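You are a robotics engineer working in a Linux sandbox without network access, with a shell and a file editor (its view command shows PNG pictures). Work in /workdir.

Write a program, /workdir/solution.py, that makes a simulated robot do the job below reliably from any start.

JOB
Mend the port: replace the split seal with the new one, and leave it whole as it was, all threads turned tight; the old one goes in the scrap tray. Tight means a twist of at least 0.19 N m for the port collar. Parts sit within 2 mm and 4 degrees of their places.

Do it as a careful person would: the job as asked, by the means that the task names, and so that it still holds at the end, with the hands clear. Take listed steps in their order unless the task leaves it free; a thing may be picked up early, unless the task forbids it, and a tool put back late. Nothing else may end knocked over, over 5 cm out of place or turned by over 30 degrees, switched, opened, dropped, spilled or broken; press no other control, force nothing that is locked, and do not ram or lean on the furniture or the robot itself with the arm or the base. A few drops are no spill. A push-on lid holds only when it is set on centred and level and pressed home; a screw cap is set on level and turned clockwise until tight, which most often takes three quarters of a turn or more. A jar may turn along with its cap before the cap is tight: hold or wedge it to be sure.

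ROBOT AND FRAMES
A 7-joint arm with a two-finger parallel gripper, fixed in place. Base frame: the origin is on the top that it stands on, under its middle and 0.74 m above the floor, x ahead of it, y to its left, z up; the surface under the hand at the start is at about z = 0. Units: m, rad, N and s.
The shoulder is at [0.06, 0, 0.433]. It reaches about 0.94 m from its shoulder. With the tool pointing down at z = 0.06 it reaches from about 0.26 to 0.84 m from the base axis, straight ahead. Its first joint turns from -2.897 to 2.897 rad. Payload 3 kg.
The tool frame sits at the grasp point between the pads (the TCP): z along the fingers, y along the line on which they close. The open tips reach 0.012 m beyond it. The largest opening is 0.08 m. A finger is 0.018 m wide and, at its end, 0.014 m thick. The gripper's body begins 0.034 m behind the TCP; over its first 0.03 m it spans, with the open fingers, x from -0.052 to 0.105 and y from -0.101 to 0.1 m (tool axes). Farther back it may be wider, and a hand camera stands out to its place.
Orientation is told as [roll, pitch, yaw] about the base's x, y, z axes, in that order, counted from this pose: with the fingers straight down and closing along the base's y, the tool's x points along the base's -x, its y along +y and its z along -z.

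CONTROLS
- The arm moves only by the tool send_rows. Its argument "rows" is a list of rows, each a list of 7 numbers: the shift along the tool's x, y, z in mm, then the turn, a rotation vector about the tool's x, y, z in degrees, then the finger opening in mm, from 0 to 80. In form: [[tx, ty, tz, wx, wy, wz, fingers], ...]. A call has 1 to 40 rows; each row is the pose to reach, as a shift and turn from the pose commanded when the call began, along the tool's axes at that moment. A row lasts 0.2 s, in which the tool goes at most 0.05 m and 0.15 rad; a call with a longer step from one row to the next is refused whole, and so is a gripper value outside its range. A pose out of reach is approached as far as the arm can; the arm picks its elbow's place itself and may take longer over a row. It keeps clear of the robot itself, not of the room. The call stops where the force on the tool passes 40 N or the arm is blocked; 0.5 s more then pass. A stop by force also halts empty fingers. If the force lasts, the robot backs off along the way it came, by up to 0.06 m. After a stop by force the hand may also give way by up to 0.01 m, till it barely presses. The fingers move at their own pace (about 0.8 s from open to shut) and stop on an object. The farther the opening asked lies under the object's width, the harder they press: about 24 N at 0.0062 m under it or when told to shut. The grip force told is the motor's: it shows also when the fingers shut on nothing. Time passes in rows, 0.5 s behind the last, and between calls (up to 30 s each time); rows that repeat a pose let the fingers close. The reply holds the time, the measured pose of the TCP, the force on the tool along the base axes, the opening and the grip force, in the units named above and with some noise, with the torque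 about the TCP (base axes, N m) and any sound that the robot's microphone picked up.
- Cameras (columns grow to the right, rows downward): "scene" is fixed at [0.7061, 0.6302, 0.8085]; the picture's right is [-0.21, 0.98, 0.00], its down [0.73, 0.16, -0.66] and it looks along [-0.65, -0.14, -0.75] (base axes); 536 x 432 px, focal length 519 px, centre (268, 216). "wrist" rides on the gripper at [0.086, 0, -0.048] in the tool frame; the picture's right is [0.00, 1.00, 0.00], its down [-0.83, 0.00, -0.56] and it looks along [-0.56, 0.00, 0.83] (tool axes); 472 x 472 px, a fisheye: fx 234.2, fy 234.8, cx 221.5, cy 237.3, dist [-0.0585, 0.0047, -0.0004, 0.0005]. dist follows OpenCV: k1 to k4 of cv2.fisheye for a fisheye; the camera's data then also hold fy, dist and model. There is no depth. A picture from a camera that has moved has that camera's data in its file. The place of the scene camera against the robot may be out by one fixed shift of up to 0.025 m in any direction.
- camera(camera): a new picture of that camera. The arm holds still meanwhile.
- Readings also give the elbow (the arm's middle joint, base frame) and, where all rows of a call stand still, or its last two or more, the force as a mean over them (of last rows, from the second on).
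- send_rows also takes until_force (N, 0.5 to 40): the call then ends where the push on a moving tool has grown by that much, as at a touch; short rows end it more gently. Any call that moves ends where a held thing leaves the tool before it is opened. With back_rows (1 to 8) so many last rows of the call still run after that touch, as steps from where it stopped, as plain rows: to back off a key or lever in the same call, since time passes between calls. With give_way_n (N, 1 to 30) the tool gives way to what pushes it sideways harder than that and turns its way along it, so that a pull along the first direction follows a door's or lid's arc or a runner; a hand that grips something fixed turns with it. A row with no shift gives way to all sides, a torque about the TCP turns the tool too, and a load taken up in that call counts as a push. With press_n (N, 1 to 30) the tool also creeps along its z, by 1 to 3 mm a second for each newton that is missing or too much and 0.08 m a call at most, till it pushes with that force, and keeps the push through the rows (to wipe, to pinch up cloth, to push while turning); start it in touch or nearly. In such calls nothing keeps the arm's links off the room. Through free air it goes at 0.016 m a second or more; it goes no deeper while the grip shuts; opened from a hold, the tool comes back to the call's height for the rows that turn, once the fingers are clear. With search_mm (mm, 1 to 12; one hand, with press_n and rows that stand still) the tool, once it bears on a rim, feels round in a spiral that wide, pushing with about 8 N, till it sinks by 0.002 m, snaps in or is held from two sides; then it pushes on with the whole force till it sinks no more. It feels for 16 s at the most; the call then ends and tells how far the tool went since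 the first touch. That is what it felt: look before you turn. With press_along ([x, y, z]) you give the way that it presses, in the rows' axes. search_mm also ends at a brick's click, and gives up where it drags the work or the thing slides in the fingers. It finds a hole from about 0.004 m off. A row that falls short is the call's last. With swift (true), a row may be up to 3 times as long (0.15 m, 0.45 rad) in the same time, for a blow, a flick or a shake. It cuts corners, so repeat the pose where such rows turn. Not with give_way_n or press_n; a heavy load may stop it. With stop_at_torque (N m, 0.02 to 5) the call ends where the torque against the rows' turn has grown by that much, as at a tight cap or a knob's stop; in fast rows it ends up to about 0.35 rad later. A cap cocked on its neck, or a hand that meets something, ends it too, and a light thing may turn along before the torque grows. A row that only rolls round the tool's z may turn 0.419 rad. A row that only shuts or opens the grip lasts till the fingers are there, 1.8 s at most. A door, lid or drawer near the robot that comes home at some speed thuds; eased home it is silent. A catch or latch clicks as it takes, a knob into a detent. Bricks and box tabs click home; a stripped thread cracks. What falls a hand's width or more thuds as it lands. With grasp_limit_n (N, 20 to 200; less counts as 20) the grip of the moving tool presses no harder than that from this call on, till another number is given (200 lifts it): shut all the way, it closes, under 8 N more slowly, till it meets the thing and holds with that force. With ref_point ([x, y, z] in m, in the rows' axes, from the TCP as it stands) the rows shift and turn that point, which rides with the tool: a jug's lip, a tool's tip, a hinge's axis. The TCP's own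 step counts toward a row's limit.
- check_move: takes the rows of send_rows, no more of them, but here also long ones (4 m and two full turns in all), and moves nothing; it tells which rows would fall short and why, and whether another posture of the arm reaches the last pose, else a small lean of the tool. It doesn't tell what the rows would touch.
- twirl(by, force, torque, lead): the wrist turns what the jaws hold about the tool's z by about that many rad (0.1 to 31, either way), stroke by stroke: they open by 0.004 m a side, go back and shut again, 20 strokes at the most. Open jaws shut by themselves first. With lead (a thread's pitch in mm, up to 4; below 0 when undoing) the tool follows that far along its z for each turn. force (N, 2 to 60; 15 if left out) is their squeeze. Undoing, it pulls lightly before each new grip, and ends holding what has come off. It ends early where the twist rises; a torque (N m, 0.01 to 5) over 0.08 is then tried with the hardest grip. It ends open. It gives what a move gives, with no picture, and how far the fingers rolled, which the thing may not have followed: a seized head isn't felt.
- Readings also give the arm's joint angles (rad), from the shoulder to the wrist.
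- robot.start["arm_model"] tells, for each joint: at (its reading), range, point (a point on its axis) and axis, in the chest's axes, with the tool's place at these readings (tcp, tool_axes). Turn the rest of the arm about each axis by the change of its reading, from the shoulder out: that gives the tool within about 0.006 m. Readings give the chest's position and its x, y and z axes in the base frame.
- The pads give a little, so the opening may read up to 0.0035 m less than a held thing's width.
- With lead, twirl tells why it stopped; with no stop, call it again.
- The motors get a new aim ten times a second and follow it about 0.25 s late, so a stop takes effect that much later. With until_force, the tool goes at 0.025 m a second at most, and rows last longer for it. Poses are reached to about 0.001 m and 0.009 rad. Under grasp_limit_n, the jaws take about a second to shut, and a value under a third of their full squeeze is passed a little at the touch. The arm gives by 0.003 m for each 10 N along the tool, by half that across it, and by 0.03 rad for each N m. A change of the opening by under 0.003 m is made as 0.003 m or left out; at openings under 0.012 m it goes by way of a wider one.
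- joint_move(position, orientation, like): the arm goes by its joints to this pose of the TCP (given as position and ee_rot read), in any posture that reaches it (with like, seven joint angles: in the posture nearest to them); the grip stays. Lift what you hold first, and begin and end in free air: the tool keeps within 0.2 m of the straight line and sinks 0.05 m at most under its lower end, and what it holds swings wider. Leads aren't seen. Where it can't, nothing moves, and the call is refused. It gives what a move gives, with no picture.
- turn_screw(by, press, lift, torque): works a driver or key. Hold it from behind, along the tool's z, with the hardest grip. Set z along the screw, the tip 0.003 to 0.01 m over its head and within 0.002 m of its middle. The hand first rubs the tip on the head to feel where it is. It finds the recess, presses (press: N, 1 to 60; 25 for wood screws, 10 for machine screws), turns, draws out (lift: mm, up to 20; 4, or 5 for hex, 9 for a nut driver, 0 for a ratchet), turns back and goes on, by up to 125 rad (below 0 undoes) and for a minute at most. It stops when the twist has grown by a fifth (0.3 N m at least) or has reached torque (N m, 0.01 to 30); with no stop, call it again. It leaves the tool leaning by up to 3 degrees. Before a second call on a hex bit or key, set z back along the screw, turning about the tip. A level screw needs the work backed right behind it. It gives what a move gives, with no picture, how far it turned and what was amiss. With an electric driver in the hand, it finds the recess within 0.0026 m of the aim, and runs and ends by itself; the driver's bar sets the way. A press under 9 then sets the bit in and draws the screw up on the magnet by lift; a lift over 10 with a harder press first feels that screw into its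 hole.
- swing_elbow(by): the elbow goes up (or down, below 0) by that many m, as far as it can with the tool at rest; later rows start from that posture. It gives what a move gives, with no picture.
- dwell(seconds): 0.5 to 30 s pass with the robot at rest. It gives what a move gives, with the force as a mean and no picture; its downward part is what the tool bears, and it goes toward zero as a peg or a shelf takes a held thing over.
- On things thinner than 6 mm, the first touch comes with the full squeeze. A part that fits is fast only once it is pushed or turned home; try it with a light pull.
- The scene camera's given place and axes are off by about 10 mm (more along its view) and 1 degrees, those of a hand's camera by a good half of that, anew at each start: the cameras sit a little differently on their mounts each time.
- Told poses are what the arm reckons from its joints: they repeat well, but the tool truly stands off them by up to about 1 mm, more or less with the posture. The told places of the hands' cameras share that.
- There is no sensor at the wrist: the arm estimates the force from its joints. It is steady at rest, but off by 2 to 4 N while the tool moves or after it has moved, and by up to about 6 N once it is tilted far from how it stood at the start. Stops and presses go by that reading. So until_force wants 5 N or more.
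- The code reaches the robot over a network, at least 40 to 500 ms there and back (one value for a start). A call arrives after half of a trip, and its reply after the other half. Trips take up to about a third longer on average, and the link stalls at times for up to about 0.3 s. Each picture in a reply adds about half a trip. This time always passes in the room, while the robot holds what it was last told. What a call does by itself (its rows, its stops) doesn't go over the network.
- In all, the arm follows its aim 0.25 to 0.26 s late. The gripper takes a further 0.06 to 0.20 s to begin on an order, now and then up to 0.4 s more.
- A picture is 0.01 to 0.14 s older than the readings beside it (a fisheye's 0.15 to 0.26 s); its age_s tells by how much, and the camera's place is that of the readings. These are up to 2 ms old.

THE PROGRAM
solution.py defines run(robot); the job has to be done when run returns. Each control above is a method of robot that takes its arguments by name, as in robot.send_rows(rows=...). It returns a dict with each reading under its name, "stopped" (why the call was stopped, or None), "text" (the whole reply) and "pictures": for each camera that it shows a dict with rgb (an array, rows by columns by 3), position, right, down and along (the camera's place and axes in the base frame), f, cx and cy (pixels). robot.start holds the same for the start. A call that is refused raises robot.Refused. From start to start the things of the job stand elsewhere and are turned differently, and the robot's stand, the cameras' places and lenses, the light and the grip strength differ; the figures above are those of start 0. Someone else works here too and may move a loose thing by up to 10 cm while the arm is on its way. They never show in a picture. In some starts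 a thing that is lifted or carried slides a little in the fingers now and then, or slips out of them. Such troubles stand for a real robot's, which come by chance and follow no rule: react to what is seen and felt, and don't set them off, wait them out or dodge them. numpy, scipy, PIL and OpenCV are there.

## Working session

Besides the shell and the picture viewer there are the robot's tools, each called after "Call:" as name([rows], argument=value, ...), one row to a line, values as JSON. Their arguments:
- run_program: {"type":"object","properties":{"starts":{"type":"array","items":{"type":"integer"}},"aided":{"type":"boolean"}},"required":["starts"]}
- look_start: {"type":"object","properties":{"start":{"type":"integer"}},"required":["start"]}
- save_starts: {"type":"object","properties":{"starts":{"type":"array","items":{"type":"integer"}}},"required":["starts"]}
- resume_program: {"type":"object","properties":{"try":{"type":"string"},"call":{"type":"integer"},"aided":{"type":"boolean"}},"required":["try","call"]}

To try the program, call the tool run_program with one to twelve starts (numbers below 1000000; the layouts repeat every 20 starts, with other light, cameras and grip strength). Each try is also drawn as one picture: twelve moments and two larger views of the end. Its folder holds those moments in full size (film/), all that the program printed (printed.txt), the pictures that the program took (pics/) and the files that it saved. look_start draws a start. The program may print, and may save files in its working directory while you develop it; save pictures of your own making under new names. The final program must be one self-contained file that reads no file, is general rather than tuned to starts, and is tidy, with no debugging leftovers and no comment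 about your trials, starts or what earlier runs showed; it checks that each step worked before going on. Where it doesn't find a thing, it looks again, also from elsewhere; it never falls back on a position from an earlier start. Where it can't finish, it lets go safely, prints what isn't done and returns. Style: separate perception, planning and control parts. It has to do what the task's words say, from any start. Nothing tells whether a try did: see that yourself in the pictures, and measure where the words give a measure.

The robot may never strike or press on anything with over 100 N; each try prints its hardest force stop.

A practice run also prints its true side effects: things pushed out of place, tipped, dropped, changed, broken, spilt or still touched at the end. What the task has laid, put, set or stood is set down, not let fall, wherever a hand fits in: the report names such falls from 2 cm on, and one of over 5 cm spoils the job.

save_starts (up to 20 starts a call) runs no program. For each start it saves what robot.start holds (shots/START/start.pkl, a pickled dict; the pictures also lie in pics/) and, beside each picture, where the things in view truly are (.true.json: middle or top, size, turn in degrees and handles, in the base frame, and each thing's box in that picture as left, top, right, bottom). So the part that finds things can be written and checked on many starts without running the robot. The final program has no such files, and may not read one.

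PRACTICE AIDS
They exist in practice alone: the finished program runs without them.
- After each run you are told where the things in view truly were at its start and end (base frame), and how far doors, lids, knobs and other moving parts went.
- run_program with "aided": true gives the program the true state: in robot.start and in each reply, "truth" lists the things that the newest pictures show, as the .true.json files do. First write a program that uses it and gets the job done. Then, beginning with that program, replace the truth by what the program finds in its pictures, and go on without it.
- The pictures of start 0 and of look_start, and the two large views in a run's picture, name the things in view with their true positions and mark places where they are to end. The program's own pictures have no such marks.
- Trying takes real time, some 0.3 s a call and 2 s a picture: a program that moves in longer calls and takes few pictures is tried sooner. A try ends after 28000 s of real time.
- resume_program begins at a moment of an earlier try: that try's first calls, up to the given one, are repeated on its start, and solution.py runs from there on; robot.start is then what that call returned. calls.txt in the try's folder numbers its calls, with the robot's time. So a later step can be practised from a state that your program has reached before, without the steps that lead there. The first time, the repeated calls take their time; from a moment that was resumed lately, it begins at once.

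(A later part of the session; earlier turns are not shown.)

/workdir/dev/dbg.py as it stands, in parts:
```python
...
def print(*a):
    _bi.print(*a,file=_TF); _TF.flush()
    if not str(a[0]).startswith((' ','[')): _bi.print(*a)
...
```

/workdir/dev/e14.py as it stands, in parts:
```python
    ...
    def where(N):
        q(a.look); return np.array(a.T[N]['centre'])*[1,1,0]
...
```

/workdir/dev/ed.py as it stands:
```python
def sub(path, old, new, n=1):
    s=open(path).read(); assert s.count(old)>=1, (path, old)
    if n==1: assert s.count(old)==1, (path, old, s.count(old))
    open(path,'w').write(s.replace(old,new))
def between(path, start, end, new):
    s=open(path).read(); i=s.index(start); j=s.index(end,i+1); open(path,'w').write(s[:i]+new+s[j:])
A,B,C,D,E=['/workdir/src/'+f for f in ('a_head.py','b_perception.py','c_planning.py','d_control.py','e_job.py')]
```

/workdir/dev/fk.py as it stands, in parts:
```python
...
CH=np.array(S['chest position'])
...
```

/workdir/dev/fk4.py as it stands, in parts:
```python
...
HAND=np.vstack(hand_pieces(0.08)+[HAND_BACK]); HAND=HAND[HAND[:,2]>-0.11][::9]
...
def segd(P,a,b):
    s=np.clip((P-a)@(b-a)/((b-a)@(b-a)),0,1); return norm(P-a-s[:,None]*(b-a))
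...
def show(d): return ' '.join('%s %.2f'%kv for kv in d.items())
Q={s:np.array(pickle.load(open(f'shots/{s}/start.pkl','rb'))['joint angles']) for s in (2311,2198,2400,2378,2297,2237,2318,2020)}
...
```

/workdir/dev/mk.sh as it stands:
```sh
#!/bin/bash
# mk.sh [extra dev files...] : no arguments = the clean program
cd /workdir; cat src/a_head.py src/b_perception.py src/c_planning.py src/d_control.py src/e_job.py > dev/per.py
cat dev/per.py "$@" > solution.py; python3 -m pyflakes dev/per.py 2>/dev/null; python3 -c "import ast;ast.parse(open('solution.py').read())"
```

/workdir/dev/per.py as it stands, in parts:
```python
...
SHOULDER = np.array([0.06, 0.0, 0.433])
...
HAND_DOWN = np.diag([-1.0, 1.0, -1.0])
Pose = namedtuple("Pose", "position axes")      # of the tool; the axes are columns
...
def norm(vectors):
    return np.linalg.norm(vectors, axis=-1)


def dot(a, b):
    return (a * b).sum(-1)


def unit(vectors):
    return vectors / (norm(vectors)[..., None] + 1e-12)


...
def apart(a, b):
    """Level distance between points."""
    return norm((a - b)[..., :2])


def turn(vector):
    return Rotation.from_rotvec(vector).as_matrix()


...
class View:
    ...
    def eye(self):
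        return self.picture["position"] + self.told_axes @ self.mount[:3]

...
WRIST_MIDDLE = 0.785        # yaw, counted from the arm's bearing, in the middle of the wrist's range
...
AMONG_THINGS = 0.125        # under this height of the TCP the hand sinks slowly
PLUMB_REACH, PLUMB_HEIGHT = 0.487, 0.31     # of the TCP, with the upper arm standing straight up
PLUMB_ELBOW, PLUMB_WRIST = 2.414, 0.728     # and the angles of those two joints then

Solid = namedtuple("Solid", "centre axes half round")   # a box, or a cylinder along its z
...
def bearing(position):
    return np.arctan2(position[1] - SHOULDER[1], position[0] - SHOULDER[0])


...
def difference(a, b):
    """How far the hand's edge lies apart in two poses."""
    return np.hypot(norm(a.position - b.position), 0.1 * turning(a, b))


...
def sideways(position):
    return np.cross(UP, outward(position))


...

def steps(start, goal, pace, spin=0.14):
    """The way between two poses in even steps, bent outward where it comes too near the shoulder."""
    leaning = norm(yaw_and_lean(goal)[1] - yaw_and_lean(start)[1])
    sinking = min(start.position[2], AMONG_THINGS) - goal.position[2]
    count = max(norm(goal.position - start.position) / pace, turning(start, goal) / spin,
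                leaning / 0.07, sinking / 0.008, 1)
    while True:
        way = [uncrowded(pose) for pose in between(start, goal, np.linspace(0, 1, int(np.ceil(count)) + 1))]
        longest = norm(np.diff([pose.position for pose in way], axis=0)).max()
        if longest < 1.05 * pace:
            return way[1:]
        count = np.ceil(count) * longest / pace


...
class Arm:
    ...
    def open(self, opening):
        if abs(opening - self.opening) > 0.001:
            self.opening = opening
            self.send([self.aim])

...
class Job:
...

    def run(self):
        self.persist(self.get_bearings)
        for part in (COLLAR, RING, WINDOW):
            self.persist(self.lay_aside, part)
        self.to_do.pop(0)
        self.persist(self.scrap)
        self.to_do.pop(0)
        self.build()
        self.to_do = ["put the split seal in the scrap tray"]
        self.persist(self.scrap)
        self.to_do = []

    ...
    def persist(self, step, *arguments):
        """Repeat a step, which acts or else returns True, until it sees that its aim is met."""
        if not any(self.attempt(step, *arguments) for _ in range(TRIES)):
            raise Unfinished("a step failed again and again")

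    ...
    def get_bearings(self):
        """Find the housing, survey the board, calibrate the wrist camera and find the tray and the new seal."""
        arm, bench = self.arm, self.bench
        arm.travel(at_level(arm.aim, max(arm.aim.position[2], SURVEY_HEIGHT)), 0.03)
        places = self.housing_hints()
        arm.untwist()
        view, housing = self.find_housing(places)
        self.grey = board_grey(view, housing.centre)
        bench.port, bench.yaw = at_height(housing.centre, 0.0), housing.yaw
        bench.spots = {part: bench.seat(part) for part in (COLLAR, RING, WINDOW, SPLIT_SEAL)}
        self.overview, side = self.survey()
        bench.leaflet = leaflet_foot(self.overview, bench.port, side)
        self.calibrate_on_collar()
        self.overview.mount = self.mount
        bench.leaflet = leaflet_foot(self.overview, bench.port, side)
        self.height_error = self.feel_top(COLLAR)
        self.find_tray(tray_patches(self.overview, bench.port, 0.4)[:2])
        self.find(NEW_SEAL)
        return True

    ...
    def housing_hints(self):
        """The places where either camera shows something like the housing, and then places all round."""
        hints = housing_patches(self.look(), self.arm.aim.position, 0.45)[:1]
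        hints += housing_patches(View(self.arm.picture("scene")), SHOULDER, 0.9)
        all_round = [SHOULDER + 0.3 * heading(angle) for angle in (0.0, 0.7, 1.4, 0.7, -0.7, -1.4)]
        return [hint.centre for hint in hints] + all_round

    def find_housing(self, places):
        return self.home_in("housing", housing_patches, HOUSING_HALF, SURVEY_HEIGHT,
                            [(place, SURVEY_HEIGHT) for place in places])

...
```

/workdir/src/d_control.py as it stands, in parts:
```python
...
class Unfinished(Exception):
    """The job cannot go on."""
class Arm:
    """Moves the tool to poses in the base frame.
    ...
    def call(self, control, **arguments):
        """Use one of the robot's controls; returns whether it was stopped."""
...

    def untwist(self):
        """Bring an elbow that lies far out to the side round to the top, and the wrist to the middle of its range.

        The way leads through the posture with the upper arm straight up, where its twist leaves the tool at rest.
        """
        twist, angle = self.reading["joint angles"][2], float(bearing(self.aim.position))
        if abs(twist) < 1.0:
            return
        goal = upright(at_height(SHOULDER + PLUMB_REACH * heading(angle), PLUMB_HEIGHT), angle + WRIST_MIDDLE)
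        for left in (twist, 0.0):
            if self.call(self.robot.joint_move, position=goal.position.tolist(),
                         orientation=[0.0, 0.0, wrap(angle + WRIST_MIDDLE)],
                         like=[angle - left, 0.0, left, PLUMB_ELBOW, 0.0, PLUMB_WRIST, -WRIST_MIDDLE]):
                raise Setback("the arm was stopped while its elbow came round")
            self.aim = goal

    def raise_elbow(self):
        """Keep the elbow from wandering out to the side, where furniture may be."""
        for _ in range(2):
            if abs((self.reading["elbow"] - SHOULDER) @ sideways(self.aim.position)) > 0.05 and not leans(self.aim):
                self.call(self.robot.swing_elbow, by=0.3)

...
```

```bash
cd /workdir && cat > dev/fk5.py <<'E'
import sys; sys.path.insert(0,'dev')
from fk4 import Q,seg,segd,show,HAND,W,M,CH,standard
from per import *
from scipy.optimize import minimize
np.set_printoptions(precision=2,suppress=True,linewidth=200)
POST=np.array([-0.162,0.168,0.0]); RANGE=np.array(M['range'])
PT,AX,AT=np.array(M['point']),np.array(M['axis']),np.array(M['at'])
def fkn(q):
    n=len(q); Rm=np.tile(np.eye(3),(n,1,1)); t=np.zeros((n,3)); P=[];X=[]
    for i in range(7):
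        P.append(Rm@PT[i]+t+CH); X.append(Rm@AX[i]); r=turn(np.outer(q[:,i]-AT[i],AX[i])); t=t+np.einsum('nij,nj->ni',Rm,PT[i]-r@PT[i]); Rm=Rm@r
    return Rm@np.array(M['tcp'])+t+CH, Rm@np.array(M['tool_axes']).T, P, X
def sg(a,b,n): return a[:,None]+np.linspace(0,1,n)[None,:,None]*(b-a)[:,None]
def sd(P,a,b):
    a=a[:,None];b=b[:,None]; s=np.clip(dot(P-a,b-a)/dot(b-a,b-a),0,1); return norm(P-a-s[...,None]*(b-a))
def legs(a,b,n=17):
    q=a+np.linspace(0,1,n)[:,None]*(b-a); p,A,P,X=fkn(q)
    f0=P[4]-0.384*X[4]*np.sign(dot(X[4],P[4]-P[3]))[:,None]
    upper=np.concatenate([sg(P[1],P[2],5),P[3][:,None]],1); fore=sg(f0,P[4],8); z=A[:,:,2]
    wrist=np.concatenate([sg(P[4],P[6]-0.107*z,2),sg(p-0.24*z,p-0.1*z,3)],1); hand=p[:,None]+np.einsum('nij,kj->nki',A,HAND)
    pts=np.concatenate([upper,fore,wrist,hand],1); rad=np.r_[[0.075]*6,[0.07]*8,[0.06]*5,[0.0]*len(HAND)]
    post=(apart(pts,POST)-rad-0.025).min(1); k=14
    me=np.minimum((sd(pts[:,k:],P[1]*(1,1,0),P[1])-rad[k:]-0.1).min(1),(sd(pts[:,k:],P[1],P[2])-rad[k:]-0.08).min(1))
    w=pts@W+rad; hi=pts[...,2]+rad>0.68
    return dict(post=post,me=me,wall=w.max(1),wallhi=np.where(hi,w,-1).max(1),low=(pts[...,2]-rad)[:,6:].min(1),top=(pts[...,2]+rad).max(1),far=(apart(pts,SHOULDER)+rad).max(1),dev=segd(p,p[0],p[-1]+1e-6),sink=min(p[0,2],p[-1,2])-p[:,2],p=p,tilt=np.arccos(-z[:,2].clip(-1,1)))
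def summary(d): return 'post0 %.2f '%d['post'][0]+show({k:(v[1:].min() if k in('post','me','low') else v.max()) for k,v in d.items() if k!='p'})+' -> %s'%d['p'][-1]
if __name__=='__main__':
    for s,q in Q.items():
        p=fkn(q[None])[0][0]; b=bearing(p)
        q1=q.copy(); q1[0]-=b-1.5
        via=np.array([1.5-q[2],0,q[2],2.35,0,0.79,-0.785]); std=np.array([1.5,0,0,2.35,0,0.79,-0.785])
        print(s); print('   swing ',summary(legs(q,q1))); print('   plumb ',summary(legs(q1,via))); print('   direct',summary(legs(q,via)))
    print(summary(legs(via,std)))
E
python3 dev/fk5.py
```

```text
2311
   swing  post0 0.06 post 0.07 me 0.22 wall 0.45 wallhi 0.08 low 0.35 top 0.69 far 0.51 dev 0.02 sink 0.00 tilt 0.00 -> [0.09 0.41 0.36]
   plumb  post0 0.18 post 0.14 me 0.23 wall 0.37 wallhi 0.25 low 0.32 top 0.88 far 0.59 dev 0.02 sink 0.00 tilt 0.13 -> [0.1  0.5  0.33]
   direct post0 0.06 post 0.07 me 0.23 wall 0.46 wallhi 0.25 low 0.32 top 0.88 far 0.59 dev 0.01 sink 0.00 tilt 0.13 -> [0.1  0.5  0.33]
2198
   swing  post0 0.11 post 0.12 me 0.27 wall 0.50 wallhi 0.21 low 0.36 top 0.72 far 0.57 dev 0.02 sink 0.00 tilt 0.00 -> [0.09 0.47 0.37]
   plumb  post0 0.18 post 0.14 me 0.27 wall 0.39 wallhi 0.25 low 0.32 top 0.88 far 0.59 dev 0.02 sink 0.00 tilt 0.09 -> [0.1  0.5  0.33]
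   direct post0 0.11 post 0.11 me 0.27 wall 0.50 wallhi 0.29 low 0.32 top 0.88 far 0.59 dev 0.01 sink 0.00 tilt 0.09 -> [0.1  0.5  0.33]
2400
   swing  post0 0.09 post 0.10 me 0.25 wall 0.48 wallhi 0.16 low 0.33 top 0.71 far 0.55 dev 0.02 sink 0.00 tilt 0.00 -> [0.09 0.45 0.35]
   plumb  post0 0.18 post 0.14 me 0.25 wall 0.38 wallhi 0.25 low 0.32 top 0.88 far 0.59 dev 0.02 sink 0.00 tilt 0.11 -> [0.1  0.5  0.33]
   direct post0 0.09 post 0.10 me 0.25 wall 0.49 wallhi 0.27 low 0.32 top 0.88 far 0.59 dev 0.01 sink 0.00 tilt 0.11 -> [0.1  0.5  0.33]
2378
   swing  post0 0.05 post 0.06 me 0.19 wall 0.44 wallhi 0.09 low 0.27 top 0.70 far 0.50 dev 0.02 sink 0.00 tilt 0.00 -> [0.09 0.4  0.28]
   plumb  post0 0.18 post 0.14 me 0.20 wall 0.35 wallhi 0.25 low 0.27 top 0.88 far 0.59 dev 0.01 sink 0.00 tilt 0.14 -> [0.1  0.5  0.33]
   direct post0 0.05 post 0.06 me 0.20 wall 0.45 wallhi 0.25 low 0.27 top 0.88 far 0.59 dev 0.00 sink 0.00 tilt 0.14 -> [0.1  0.5  0.33]
2297
   swing  post0 0.13 post 0.14 me 0.27 wall 0.52 wallhi 0.16 low 0.26 top 0.72 far 0.59 dev 0.02 sink 0.00 tilt 0.00 -> [0.09 0.49 0.27]
   plumb  post0 0.18 post 0.14 me 0.27 wall 0.39 wallhi 0.25 low 0.26 top 0.88 far 0.60 dev 0.02 sink 0.00 tilt 0.09 -> [0.1  0.5  0.33]
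   direct post0 0.13 post 0.14 me 0.27 wall 0.52 wallhi 0.25 low 0.26 top 0.88 far 0.60 dev 0.01 sink 0.00 tilt 0.09 -> [0.1  0.5  0.33]
2237
   swing  post0 -0.07 post -0.07 me 0.14 wall 0.37 wallhi 0.27 low 0.27 top 0.76 far 0.46 dev 0.01 sink 0.00 tilt 0.00 -> [0.09 0.35 0.28]
   plumb  post0 -0.05 post -0.06 me 0.15 wall 0.36 wallhi 0.27 low 0.27 top 0.88 far 0.59 dev 0.02 sink 0.00 tilt 0.12 -> [0.1  0.5  0.33]
   direct post0 -0.07 post -0.07 me 0.15 wall 0.41 wallhi 0.28 low 0.27 top 0.88 far 0.59 dev 0.02 sink 0.00 tilt 0.12 -> [0.1  0.5  0.33]
2318
   swing  post0 -0.06 post -0.06 me 0.15 wall 0.38 wallhi 0.25 low 0.31 top 0.77 far 0.46 dev 0.01 sink 0.00 tilt 0.00 -> [0.09 0.36 0.32]
   plumb  post0 -0.04 post -0.04 me 0.16 wall 0.36 wallhi 0.26 low 0.31 top 0.88 far 0.59 dev 0.01 sink 0.00 tilt 0.10 -> [0.1  0.5  0.33]
   direct post0 -0.06 post -0.06 me 0.16 wall 0.41 wallhi 0.29 low 0.31 top 0.88 far 0.59 dev 0.01 sink 0.00 tilt 0.10 -> [0.1  0.5  0.33]
2020
   swing  post0 0.00 post -0.08 me 0.32 wall 0.59 wallhi 0.38 low 0.30 top 0.74 far 0.66 dev 0.03 sink 0.00 tilt 0.00 -> [0.1  0.56 0.32]
   plumb  post0 -0.08 post -0.07 me 0.27 wall 0.43 wallhi 0.37 low 0.31 top 0.88 far 0.66 dev 0.02 sink 0.00 tilt 0.06 -> [0.1  0.5  0.33]
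   direct post0 0.00 post -0.08 me 0.27 wall 0.59 wallhi 0.40 low 0.31 top 0.88 far 0.66 dev 0.03 sink 0.00 tilt 0.06 -> [0.1  0.5  0.33]
217
   swing  post0 0.02 post -0.09 me 0.33 wall 0.62 wallhi 0.41 low 0.34 top 0.73 far 0.69 dev 0.03 sink 0.00 tilt 0.00 -> [0.1  0.59 0.35]
   plumb  post0 -0.08 post -0.07 me 0.27 wall 0.44 wallhi 0.38 low 0.32 top 0.88 far 0.69 dev 0.04 sink 0.00 tilt 0.05 -> [0.1  0.5  0.33]
   direct post0 0.02 post -0.08 me 0.27 wall 0.62 wallhi 0.44 low 0.32 top 0.88 far 0.69 dev 0.04 sink 0.00 tilt 0.05 -> [0.1  0.5  0.33]
post0 0.14 post 0.14 me 0.27 wall 0.35 wallhi 0.25 low 0.32 top 0.88 far 0.59 dev 0.00 sink 0.00 tilt 0.00 -> [0.1  0.5  0.33]
```

```bash
cd /workdir && cat > dev/post.py <<'E'


def run(robot):
    np.set_printoptions(precision=2,suppress=True,linewidth=200)
    M=robot.start['arm_model']; CH=np.array(robot.start['chest position'])
    def fk(q):
        Rm=np.eye(3); t=np.zeros(3)
        for a,p,ax,qi in zip(M['at'],M['point'],M['axis'],q):
            p=np.array(p); r=turn(np.array(ax)*(qi-a)); t=t+Rm@(p-r@p); Rm=Rm@r
        return Rm@np.array(M['tcp'])+t+CH, Rm@np.array(M['tool_axes']).T
    state={'q':np.array(robot.start['joint angles'])}
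    def go(q):
        p,A=fk(q)
        try:
            r=robot.joint_move(position=p.tolist(),orientation=Rotation.from_matrix(A@HAND_DOWN).as_euler('xyz').tolist(),like=list(map(float,q)))
            state['q']=np.array(r['joint angles'])
            return '%.2f'%abs(state['q']-q).max()+('!' if r['stopped'] else '')
        except robot.Refused as e:
            state['why']=str(e); return 'no'
    q0=state['q'].copy(); print(q0)
    for j in range(5):
        for sign in (-1,1):
            out=[]
            for d in (0.08,0.16,0.24):
                q=q0.copy(); q[j]+=sign*d
                if fk(q)[0][2]<0.22: out.append('low'); break
                out.append(go(q))
                if out[-1]=='no': break
            print('joint',j+1,sign,out,'back',go(q0))
    print(state.get('why'))
E
dev/mk.sh dev/post.py
```

```text
(no output)
```

Call:
run_program(starts=[2237,2318])

```text
start 2237: the program ran to its end; ended at 20 s after 25 calls; force stops 0; side effects: none; picture: runs/065_start2237/film.png
truly, at the start (base frame, m): new seal middle [0.083, 0.39, 0.012], turned 71.0 degrees; port window middle [0.163, 0.573, 0.076], turned 45.0 degrees; silver pressure ring middle [0.163, 0.573, 0.085], turned 45.0 degrees; port collar middle [0.163, 0.573, 0.076], turned 45.0 degrees; scrap tray top [0.322, 0.697, 0.012], turned 45.0 degrees; teal dive housing middle [0.163, 0.573, 0.039], turned 45.0 degrees; housing repair board middle [0.159, 0.576, 0.008], turned 45.0 degrees
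truly, at the end (base frame, m): new seal middle [0.083, 0.39, 0.012], turned 71.0 degrees; port window middle [0.163, 0.573, 0.076], turned 45.0 degrees; silver pressure ring middle [0.163, 0.573, 0.085], turned 45.0 degrees; port collar middle [0.163, 0.573, 0.076], turned 45.0 degrees; scrap tray top [0.322, 0.697, 0.012], turned 45.0 degrees; teal dive housing middle [0.163, 0.573, 0.039], turned 45.0 degrees; housing repair board middle [0.159, 0.576, 0.008], turned 45.0 degrees
[ 0.83 -0.87  1.29  2.76  1.03  1.02  1.25]
joint 1 -1 ['no'] back 0.02
joint 1 1 ['no'] back 0.02
joint 2 -1 ['0.01', 'no'] back 0.02
joint 2 1 ['no'] back 0.02
joint 3 -1 ['no'] back 0.02
joint 3 1 ['no'] back 0.02
joint 4 -1 ['0.03', '0.01', '0.03'] back 0.03
joint 4 1 ['no'] back 0.03
joint 5 -1 ['0.03', '0.01', 'no'] back 0.03
joint 5 1 ['no'] back 0.03
it found no way there; nothing moved

start 2318: the program ran to its end; ended at 19 s after 22 calls; force stops 0; side effects: none; picture: runs/065_start2318/film.png
truly, at the start (base frame, m): new seal middle [0.058, 0.349, 0.012], turned -165.0 degrees; port window middle [0.127, 0.467, 0.076], turned 45.0 degrees; silver pressure ring middle [0.127, 0.467, 0.085], turned 45.0 degrees; port collar middle [0.127, 0.467, 0.076], turned 45.0 degrees; scrap tray top [0.286, 0.59, 0.012], turned 45.0 degrees; teal dive housing middle [0.127, 0.467, 0.039], turned 45.0 degrees; housing repair board middle [0.124, 0.47, 0.008], turned 45.0 degrees; housing port leaflet middle [-0.03, 0.676, 0.133], turned 48.0 degrees
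truly, at the end (base frame, m): new seal middle [0.058, 0.349, 0.012], turned -165.0 degrees; port window middle [0.127, 0.467, 0.076], turned 45.0 degrees; silver pressure ring middle [0.127, 0.467, 0.085], turned 45.0 degrees; port collar middle [0.127, 0.467, 0.076], turned 45.0 degrees; scrap tray top [0.286, 0.59, 0.012], turned 45.0 degrees; teal dive housing middle [0.127, 0.467, 0.039], turned 45.0 degrees; housing repair board middle [0.124, 0.47, 0.008], turned 45.0 degrees; housing port leaflet middle [-0.03, 0.676, 0.133], turned 48.0 degrees
[ 0.92 -0.89  1.14  2.74  0.91  1.1   1.33]
joint 1 -1 ['no'] back 0.00
joint 1 1 ['no'] back 0.00
joint 2 -1 ['no'] back 0.00
joint 2 1 ['no'] back 0.00
joint 3 -1 ['no'] back 0.00
joint 3 1 ['no'] back 0.00
joint 4 -1 ['0.01', '0.01', '0.02'] back 0.00
joint 4 1 ['no'] back 0.00
joint 5 -1 ['no'] back 0.00
joint 5 1 ['no'] back 0.00
it found no way there; nothing moved
```

```bash
cd /workdir && python3 - <<'E'
s=open('dev/fk5.py').read()
s=s.replace("fore=sg(f0,P[4],8); z=A[:,:,2]","z=A[:,:,2]; a5=unit(P[4]-f0); o=SIGN[0]*0.075*X[5]\n    fore=np.concatenate([sg(f0,P[4]-0.22*a5,4),sg(P[4]-0.18*a5+o,P[4]+o,6)],1)")
s=s.replace("[0.075]*6,[0.07]*8,[0.06]*5","[0.07]*6,[0.06]*4,[0.035]*6,[0.05]*5").replace("k=14","k=16").replace("def fkn","SIGN=[1]\ndef fkn")
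s=s[:s.index("if __name__")]+'''if __name__=='__main__':
  for SIGN[0] in (1,-1):
    for s in (2237,2318,2020,217):
        q=Q[s]; out=[]
        for j in range(5):
            for sign in (-1,1):
                d=np.zeros(7); d[j]=0.08*sign; out.append(legs(q,q+d,3)['post'][-1])
        print(SIGN,s,'%.3f'%legs(q,q,2)['post'][0],(1000*np.array(out)).round())
'''
open('dev/fk5.py','w').write(s)
E
python3 dev/fk5.py
```

```text
[1] 2237 -0.010 [-15.  -8.  -5. -15. -22.   0.   9. -30. -10. -11.]
[1] 2318 -0.015 [-25. -11. -13. -22. -31.  -5.   3. -32. -16. -15.]
[1] 2020 0.015 [ 7. 28. 27.  2.  3. 26. 25.  4. 15. 15.]
[1] 217 0.026 [12. 36. 38.  9. 16. 36. 34. 17. 26. 26.]
[-1] 2237 0.014 [ 2. -8. 10. 10. 16.  1. 12. 22. 14. 14.]
[-1] 2318 0.011 [ 19. -11.   3.  18.  25.  -3.   6.  20.  11.  11.]
[-1] 2020 -0.010 [  4. -15.  -7. -10. -12.  -6.  -1. -18.  -8. -12.]
[-1] 217 0.013 [12.  6. 17.  9.  9. 18. 20.  7. 15. 12.]
```

```bash
cd /workdir && cat > dev/opt.py <<'E'
import sys; sys.path.insert(0,'dev')
from fk5 import *
B=[Q[s] for s in (2237,2318,2020,217)]
def first(q):
    q=q.copy(); d=max(q[3]-2.3,0); q[3]-=d; q[5]+=0.6*d; return q
STD=np.array([1.0,0,0,2.35,0,0.79,-0.785])
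def h(v): return (np.maximum(v,0)**2).sum()
def cost_leg(a,b,wall=0.48,start=False):
    d=legs(a,b,13); s=np.linspace(0,1,13)
    need=np.minimum(0.05,d['post'][0]+0.25*s) if start else 0.05
    wl=max(wall,d['wall'][0]) ; wh=max(0.3,d['wallhi'][0])
    return 4*h(need-d['post'])+2*h(0.04-d['me'])+h(d['wall']-wl)+h(d['wallhi']-wh)+h(min(0.28,d['low'][0])-d['low'])+0.3*h(d['top']-0.92)+0.3*h(d['far']-max(0.55,d['far'][0],d['far'][-1]))+h(d['dev']-0.16)+h(d['sink']-0.02)+2e-5*norm(b-a)**2
def cost(x):
    V=x.reshape(-1,7); W_=np.vstack([V,STD])
    return sum(cost_leg(first(q),V[0],start=True) for q in B)/2+sum(cost_leg(a,b) for a,b in zip(W_,W_[1:]))
if __name__=='__main__':
    seed=int(sys.argv[1]); n=int(sys.argv[2]); rng=np.random.default_rng(seed)
    base={3:[[1.3,-0.9,1.6,2.3,1.0,1.1,1.0],[2.2,-1.1,0.3,2.3,0.2,0.3,0],[1.2,-1.1,0,2.3,0,0.3,-0.5]],2:[[1.5,-1.0,1.3,2.3,1.0,1.1,1.0],[1.6,-1.1,0.2,2.3,0.2,0.3,0]]}[n]
    x0=np.clip(np.array(base)+rng.normal(0,0.25,(n,7))*(seed>0),RANGE[:,0]+0.2,RANGE[:,1]-0.2)
    r=minimize(cost,x0.ravel(),method='L-BFGS-B',bounds=[(a+0.2,b-0.2) for a,b in RANGE]*n,options=dict(maxiter=80))
    V=r.x.reshape(-1,7).round(1); out='%d %d cost %.4f %.4f\n%s'%(seed,n,r.fun,cost(V.ravel()),V.tolist())
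    if len(sys.argv)>3:
        for q in B: out+='\n  '+summary(legs(q,first(q)))+'\n  '+summary(legs(first(q),V[0]))
        W_=np.vstack([V,STD])
        for a,b in zip(W_,W_[1:]): out+='\n  '+summary(legs(a,b))
    print(out)
E
nproc; export OMP_NUM_THREADS=1; time (for a in "0 2" "1 2" "2 2" "0 3" "1 3" "2 3"; do timeout 500 python3 dev/opt.py $a & done; wait)
```

```text
2
0 2 cost 0.1719 0.1748
[[1.5, -1.1, 1.3, 2.2, 1.0, 1.1, 1.0], [1.5, -1.2, -0.5, 2.5, 0.2, 0.3, -0.0]]
1 2 cost 0.1459 0.1791
[[2.6, -1.5, 0.2, 2.6, 1.3, 0.8, 0.6], [1.8, -0.7, -0.9, 2.8, 0.4, 0.8, -0.2]]
2 2 cost 0.0005 0.0050
[[2.3, -1.5, 1.6, 2.2, -0.5, 1.7, 1.2], [2.0, -1.5, 0.1, 2.6, -0.7, 0.9, -0.2]]
0 3 cost 0.0005 0.0066
[[2.2, -1.2, 1.6, 2.2, 0.4, 1.7, 1.4], [2.6, -1.5, 0.5, 2.6, 0.1, 0.6, 0.1], [1.9, -1.5, -0.7, 2.7, 0.1, 0.4, -0.5]]
2 3 cost 0.0005 0.0006
[[2.1, -1.4, 1.5, 2.2, 0.6, 1.9, 1.5], [2.4, -1.5, 0.6, 2.6, 0.5, 0.1, 0.3], [2.0, -1.5, -0.1, 2.8, 0.3, -0.1, -0.3]]
1 3 cost 0.0005 0.0008
[[2.1, -1.5, 1.5, 2.2, 0.6, 1.8, 1.7], [2.4, -1.5, 0.2, 2.7, 0.4, 0.0, -0.0], [1.7, -1.5, -0.2, 2.7, 0.1, 0.2, -0.5]]
real	0m36.211s
user	1m11.056s
sys	0m0.384s
```

```bash
cd /workdir && export OMP_NUM_THREADS=1; (python3 dev/opt.py 2 2 v & python3 dev/opt.py 2 3 v; wait) | sed 's/post0 //; s/wallhi/hi/'
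```

```text
2 2 cost 0.0005 0.0050
[[2.3, -1.5, 1.6, 2.2, -0.5, 1.7, 1.2], [2.0, -1.5, 0.1, 2.6, -0.7, 0.9, -0.2]]
  -0.01 post -0.00 me 0.16 wall 0.55 hi 0.48 low 0.28 top 0.77 far 0.59 dev 0.01 sink 0.00 tilt 0.16 -> [-0.29  0.35  0.4 ]
  0.05 post 0.06 me 0.22 wall 0.55 hi 0.48 low 0.33 top 0.77 far 0.59 dev 0.09 sink 0.02 tilt 2.03 -> [-0.25 -0.23  0.52]
  -0.01 post -0.01 me 0.17 wall 0.52 hi 0.46 low 0.32 top 0.78 far 0.57 dev 0.01 sink 0.00 tilt 0.11 -> [-0.27  0.34  0.44]
  0.03 post 0.04 me 0.22 wall 0.52 hi 0.46 low 0.33 top 0.78 far 0.59 dev 0.08 sink 0.02 tilt 2.03 -> [-0.25 -0.23  0.52]
  0.01 post 0.01 me 0.33 wall 0.59 hi 0.34 low 0.30 top 0.73 far 0.66 dev 0.00 sink 0.00 tilt 0.00 -> [-0.24  0.47  0.32]
  0.01 post 0.04 me 0.24 wall 0.60 hi 0.34 low 0.29 top 0.73 far 0.66 dev 0.13 sink 0.01 tilt 2.03 -> [-0.25 -0.23  0.52]
  0.03 post 0.03 me 0.34 wall 0.62 hi 0.36 low 0.34 top 0.72 far 0.69 dev 0.00 sink 0.00 tilt 0.00 -> [-0.25  0.5   0.35]
  0.03 post 0.05 me 0.24 wall 0.62 hi 0.36 low 0.30 top 0.72 far 0.69 dev 0.14 sink 0.02 tilt 2.03 -> [-0.25 -0.23  0.52]
  0.18 post 0.03 me 0.20 wall 0.19 hi 0.19 low 0.37 top 0.91 far 0.59 dev 0.12 sink 0.00 tilt 2.03 -> [0.   0.2  0.81]
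  0.06 post 0.04 me 0.21 wall 0.28 hi 0.28 low 0.32 top 0.91 far 0.59 dev 0.13 sink 0.00 tilt 1.37 -> [0.33 0.42 0.33]
2 3 cost 0.0005 0.0006
[[2.1, -1.4, 1.5, 2.2, 0.6, 1.9, 1.5], [2.4, -1.5, 0.6, 2.6, 0.5, 0.1, 0.3], [2.0, -1.5, -0.1, 2.8, 0.3, -0.1, -0.3]]
  -0.01 post -0.00 me 0.16 wall 0.55 hi 0.48 low 0.28 top 0.77 far 0.59 dev 0.01 sink 0.00 tilt 0.16 -> [-0.29  0.35  0.4 ]
  0.05 post 0.06 me 0.21 wall 0.55 hi 0.48 low 0.29 top 0.77 far 0.59 dev 0.11 sink 0.00 tilt 0.86 -> [-0.24 -0.19  0.33]
  -0.01 post -0.01 me 0.17 wall 0.52 hi 0.46 low 0.32 top 0.78 far 0.57 dev 0.01 sink 0.00 tilt 0.11 -> [-0.27  0.34  0.44]
  0.03 post 0.04 me 0.21 wall 0.52 hi 0.46 low 0.29 top 0.78 far 0.58 dev 0.11 sink 0.00 tilt 0.86 -> [-0.24 -0.19  0.33]
  0.01 post 0.01 me 0.33 wall 0.59 hi 0.34 low 0.30 top 0.73 far 0.66 dev 0.00 sink 0.00 tilt 0.00 -> [-0.24  0.47  0.32]
  0.01 post 0.04 me 0.21 wall 0.60 hi 0.34 low 0.28 top 0.73 far 0.66 dev 0.15 sink 0.02 tilt 0.86 -> [-0.24 -0.19  0.33]
  0.03 post 0.03 me 0.34 wall 0.62 hi 0.36 low 0.34 top 0.72 far 0.69 dev 0.00 sink 0.00 tilt 0.00 -> [-0.25  0.5   0.35]
  0.03 post 0.04 me 0.21 wall 0.62 hi 0.36 low 0.29 top 0.72 far 0.69 dev 0.16 sink 0.02 tilt 0.86 -> [-0.24 -0.19  0.33]
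  0.18 post 0.15 me 0.20 wall 0.16 hi 0.16 low 0.32 top 0.90 far 0.58 dev 0.12 sink 0.00 tilt 1.84 -> [-0.23 -0.09  0.86]
  0.15 post 0.05 me 0.14 wall 0.16 hi 0.16 low 0.53 top 0.92 far 0.42 dev 0.05 sink 0.00 tilt 1.94 -> [0.05 0.21 0.87]
  0.10 post 0.09 me 0.15 wall 0.27 hi 0.27 low 0.32 top 0.89 far 0.59 dev 0.16 sink 0.00 tilt 1.93 -> [0.33 0.42 0.33]
```

```bash
cd /workdir && export OMP_NUM_THREADS=1; sed -i 's/d=max(q\[3\]-2.3,0)/d=0.3*(q[3]>2.4)/; s/STD=np.array(\[1.0/STD=np.array([1.2/; s/np.minimum(0.05,d\[.post.\]\[0\]+0.25\*s) if start else 0.05/np.minimum(0.08,d["post"][0]+0.3*s) if start else 0.08/; s/d\[.dev.\]-0.16/d["dev"]-0.14/; s/d\[.sink.\]-0.02/d["sink"]-0.01/; s/min(0.28,d/min(0.32,d/; s/maxiter=80/maxiter=150/' dev/opt.py; (for a in "2 3" "1 3" "3 3" "4 3" "2 2" "5 2"; do python3 dev/opt.py $a & done; wait)
```

```text
5 2 cost 0.0196 0.0300
[[2.1, -1.5, 1.3, 2.2, 0.9, 1.1, 0.8], [2.1, -1.5, -0.2, 2.6, -0.4, 0.3, 0.2]]
2 2 cost 0.0062 0.0084
[[1.8, -1.5, 1.4, 1.7, 0.3, 2.3, 1.9], [1.8, -1.5, 0.1, 2.6, -0.7, 1.3, -0.9]]
4 3 cost 0.0056 0.0082
[[1.9, -1.5, 1.5, 1.8, 0.2, 1.9, 1.9], [2.5, -1.5, 0.6, 2.8, 0.6, -0.3, -0.1], [1.6, -1.5, -0.7, 2.8, -0.1, -0.3, -0.7]]
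2 3 cost 0.0055 0.0098
[[1.9, -1.5, 1.5, 1.8, 0.2, 1.8, 1.9], [2.5, -1.5, 0.4, 2.8, 0.3, -0.3, 0.1], [1.9, -1.5, -0.5, 2.8, 0.2, -0.1, -0.3]]
3 3 cost 0.0055 0.0062
[[1.9, -1.5, 1.5, 1.8, 0.2, 1.9, 1.9], [2.6, -1.5, 0.9, 2.7, 0.3, 0.1, 0.1], [2.5, -1.5, -0.5, 2.8, 0.3, -0.4, -0.6]]
1 3 cost 0.0055 0.0060
[[1.9, -1.5, 1.5, 1.8, 0.3, 1.9, 1.9], [2.4, -1.5, 0.4, 2.7, 0.3, -0.2, 0.1], [2.0, -1.5, -0.5, 2.8, 0.2, -0.2, -0.4]]
```

```bash
cd /workdir && cat > /tmp/g.py <<'E'
import sys; sys.path.insert(0,'dev')
from opt import *
for V in ([[1.9,-1.5,1.5,1.8,0.3,1.9,1.8],[2.4,-1.5,0.4,2.7,0.3,-0.2,0.1],[2.0,-1.5,-0.5,2.8,0.2,-0.2,-0.4]],):
    V=np.array(V); out=''
    for q in B: out+='\n  '+summary(legs(q,first(q)))+'\n  '+summary(legs(first(q),V[0]))
    W_=np.vstack([V,STD])
    for a,b in zip(W_,W_[1:]): out+='\n  '+summary(legs(a,b))
    print(out.replace('post0 ','').replace('wallhi','hi'))
for s in (2311,2198,2400,2378,2297):
    q=Q[s]; print(s,summary(legs(q,STD+q[2]*np.array([-1,0,1,0,0,0,0]))))
E
python3 /tmp/g.py
```

```text
  -0.01 post -0.01 me 0.16 wall 0.50 hi 0.25 low 0.27 top 0.76 far 0.55 dev 0.01 sink 0.00 tilt 0.11 -> [-0.22  0.35  0.35]
  0.03 post 0.03 me 0.25 wall 0.51 hi 0.25 low 0.32 top 0.76 far 0.68 dev 0.12 sink 0.00 tilt 1.19 -> [-0.33 -0.24  0.41]
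  -0.01 post -0.01 me 0.16 wall 0.49 hi 0.43 low 0.31 top 0.77 far 0.54 dev 0.01 sink 0.00 tilt 0.08 -> [-0.21  0.34  0.4 ]
  0.02 post 0.02 me 0.24 wall 0.50 hi 0.45 low 0.32 top 0.77 far 0.68 dev 0.12 sink 0.00 tilt 1.19 -> [-0.33 -0.24  0.41]
  0.01 post 0.01 me 0.33 wall 0.59 hi 0.34 low 0.30 top 0.73 far 0.66 dev 0.00 sink 0.00 tilt 0.00 -> [-0.24  0.47  0.32]
  0.01 post 0.04 me 0.30 wall 0.61 hi 0.34 low 0.30 top 0.73 far 0.68 dev 0.15 sink 0.00 tilt 1.19 -> [-0.33 -0.24  0.41]
  0.03 post 0.03 me 0.34 wall 0.62 hi 0.36 low 0.34 top 0.72 far 0.69 dev 0.00 sink 0.00 tilt 0.00 -> [-0.25  0.5   0.35]
  0.03 post 0.05 me 0.30 wall 0.63 hi 0.36 low 0.32 top 0.72 far 0.69 dev 0.15 sink 0.01 tilt 1.19 -> [-0.33 -0.24  0.41]
  0.18 post 0.12 me 0.17 wall 0.15 hi 0.14 low 0.36 top 0.92 far 0.68 dev 0.14 sink 0.00 tilt 2.10 -> [-0.16 -0.02  0.91]
  0.12 post 0.08 me 0.14 wall 0.13 hi 0.13 low 0.54 top 0.93 far 0.41 dev 0.07 sink 0.00 tilt 2.11 -> [0.21 0.27 0.82]
  0.18 post 0.15 me 0.15 wall 0.25 hi 0.23 low 0.32 top 0.89 far 0.59 dev 0.12 sink 0.00 tilt 1.95 -> [0.24 0.47 0.33]
2311 post0 0.06 post 0.07 me 0.23 wall 0.45 wallhi 0.18 low 0.32 top 0.87 far 0.59 dev 0.03 sink 0.00 tilt 0.13 -> [0.24 0.47 0.33]
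2198 post0 0.09 post 0.10 me 0.28 wall 0.50 wallhi 0.19 low 0.32 top 0.87 far 0.59 dev 0.04 sink 0.00 tilt 0.09 -> [0.24 0.47 0.33]
2400 post0 0.07 post 0.08 me 0.26 wall 0.48 wallhi 0.19 low 0.32 top 0.87 far 0.59 dev 0.04 sink 0.00 tilt 0.11 -> [0.24 0.47 0.33]
2378 post0 0.05 post 0.06 me 0.21 wall 0.44 wallhi 0.18 low 0.27 top 0.87 far 0.59 dev 0.03 sink 0.00 tilt 0.14 -> [0.24 0.47 0.33]
2297 post0 0.11 post 0.12 me 0.28 wall 0.52 wallhi 0.19 low 0.26 top 0.87 far 0.60 dev 0.03 sink 0.00 tilt 0.09 -> [0.24 0.47 0.33]
```

```bash
cd /workdir && PYTHONPATH=dev python3 - <<'E'
from ed import *
sub(C,'''PLUMB_REACH, PLUMB_HEIGHT = 0.487, 0.31     # of the TCP, with the upper arm standing straight up
PLUMB_ELBOW, PLUMB_WRIST = 2.414, 0.728     # and the angles of those two joints then
''','''
# A tall post stands on the robot's stand.  From this bearing of the hand on, the elbow lies aside to pass it.
POST_BEARING = 1.9
# Joint angles with the elbow up and the wrist centred, and a way to them for a forearm that is hooked behind
# the post: on round its far side, tucked in over the shoulder, and back past its near side.
USUAL_POSTURE = np.array([1.2, 0.0, 0.0, 2.35, 0.0, 0.79, -WRIST_MIDDLE])
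ROUND_THE_POST = np.array([[1.9, -1.5, 1.5, 1.8, 0.3, 1.9, 1.8],
                           [2.4, -1.5, 0.4, 2.7, 0.3, -0.2, 0.1],
                           [2.0, -1.5, -0.5, 2.8, 0.2, -0.2, -0.4]])
''')
sub(C,'''def steps(start, goal, pace, spin=0.14):''','''def tool_pose(start, joints):
    """The pose of the tool at these joint angles, by the arm's model in the start's readings."""
    model = start["arm_model"]
    position, axes = np.array(model["tcp"]), np.array(model["tool_axes"]).T
    for at, point, axis, angle in reversed(list(zip(model["at"], model["point"], model["axis"], joints))):
        spin = turn((angle - at) * np.array(axis))
        position, axes = point + spin @ (position - point), spin @ axes
    return Pose(position + start["chest position"], axes)


def plan_untwisting(joints, elbow, hand):
    """Postures that lead to the usual one, if the post makes the elbow lie far out to the side."""
    aside = (elbow - SHOULDER) @ sideways(hand)
    if bearing(hand) < POST_BEARING or abs(aside) < 0.15:
        return []
    if aside < 0:       # with the upper arm straight up, it can twist back while the tool rests
        return [USUAL_POSTURE + joints[2] * np.array([-1, 0, 1, 0, 0, 0, 0]), USUAL_POSTURE]
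    eased = [joints + np.array([0, 0, 0, -0.3, 0, 0.18, 0])] if joints[3] > 2.3 else []
    return [*eased, *ROUND_THE_POST, USUAL_POSTURE]


def steps(start, goal, pace, spin=0.14):''')
between(D,'    def untwist(self):','    def raise_elbow(self):','''    def untwist(self):
        """Bring an arm that starts bent round the post into its usual posture."""
        for joints in plan_untwisting(self.reading["joint angles"], self.reading["elbow"], self.aim.position):
            goal = tool_pose(self.robot.start, joints)
            turned = Rotation.from_matrix(goal.axes @ HAND_DOWN).as_euler("xyz")
            try:
                stopped = self.call(self.robot.joint_move, position=goal.position.tolist(),
                                    orientation=turned.tolist(), like=joints.tolist())
            except Setback as refusal:
                raise Unfinished("the arm finds no way past its post") from refusal
            if stopped:
                raise Unfinished("the arm was stopped on its way past its post")
            self.aim = goal

''')
sub(E,'''    def run(self):
        self.persist(self.get_bearings)''','''    def run(self):
        self.arm.untwist()
        self.persist(self.get_bearings)''')
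sub(E,'''        places = self.housing_hints()
        arm.untwist()
        view, housing = self.find_housing(places)
''','''        view, housing = self.find_housing(self.housing_hints())
''')
E
grep -n "def untwist" -A18 src/d_control.py | head -30
cat > dev/post.py <<'E'


def run(robot):
    np.set_printoptions(precision=2,suppress=True,linewidth=200)
    arm=Arm(robot); jm=robot.joint_move
    def traced(**k):
        r=jm(**k); print(np.array(r['joint angles']),'off %.2f'%abs(np.array(r['joint angles'])-k['like']).max(),r['stopped'],np.array(r['contact_force'])); return r
    robot.joint_move=traced
    print(np.array(robot.start['joint angles']))
    try: arm.untwist()
    except Unfinished as e: print('FAIL',e,e.__cause__)
    print('aim off %.4f'%difference(arm.aim,arm.pose))
E
dev/mk.sh dev/post.py
```

```text
118:    def untwist(self):
119-        """Bring an arm that starts bent round the post into its usual posture."""
120-        for joints in plan_untwisting(self.reading["joint angles"], self.reading["elbow"], self.aim.position):
121-            goal = tool_pose(self.robot.start, joints)
122-            turned = Rotation.from_matrix(goal.axes @ HAND_DOWN).as_euler("xyz")
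123-            try:
124-                stopped = self.call(self.robot.joint_move, position=goal.position.tolist(),
125-                                    orientation=turned.tolist(), like=joints.tolist())
126-            except Setback as refusal:
127-                raise Unfinished("the arm finds no way past its post") from refusal
128-            if stopped:
129-                raise Unfinished("the arm was stopped on its way past its post")
130-            self.aim = goal
131-
132-    def raise_elbow(self):
133-        """Keep the elbow from wandering out to the side, where furniture may be."""
134-        for _ in range(2):
135-            if abs((self.reading["elbow"] - SHOULDER) @ sideways(self.aim.position)) > 0.05 and not leans(self.aim):
136-                self.call(self.robot.swing_elbow, by=0.3)
```

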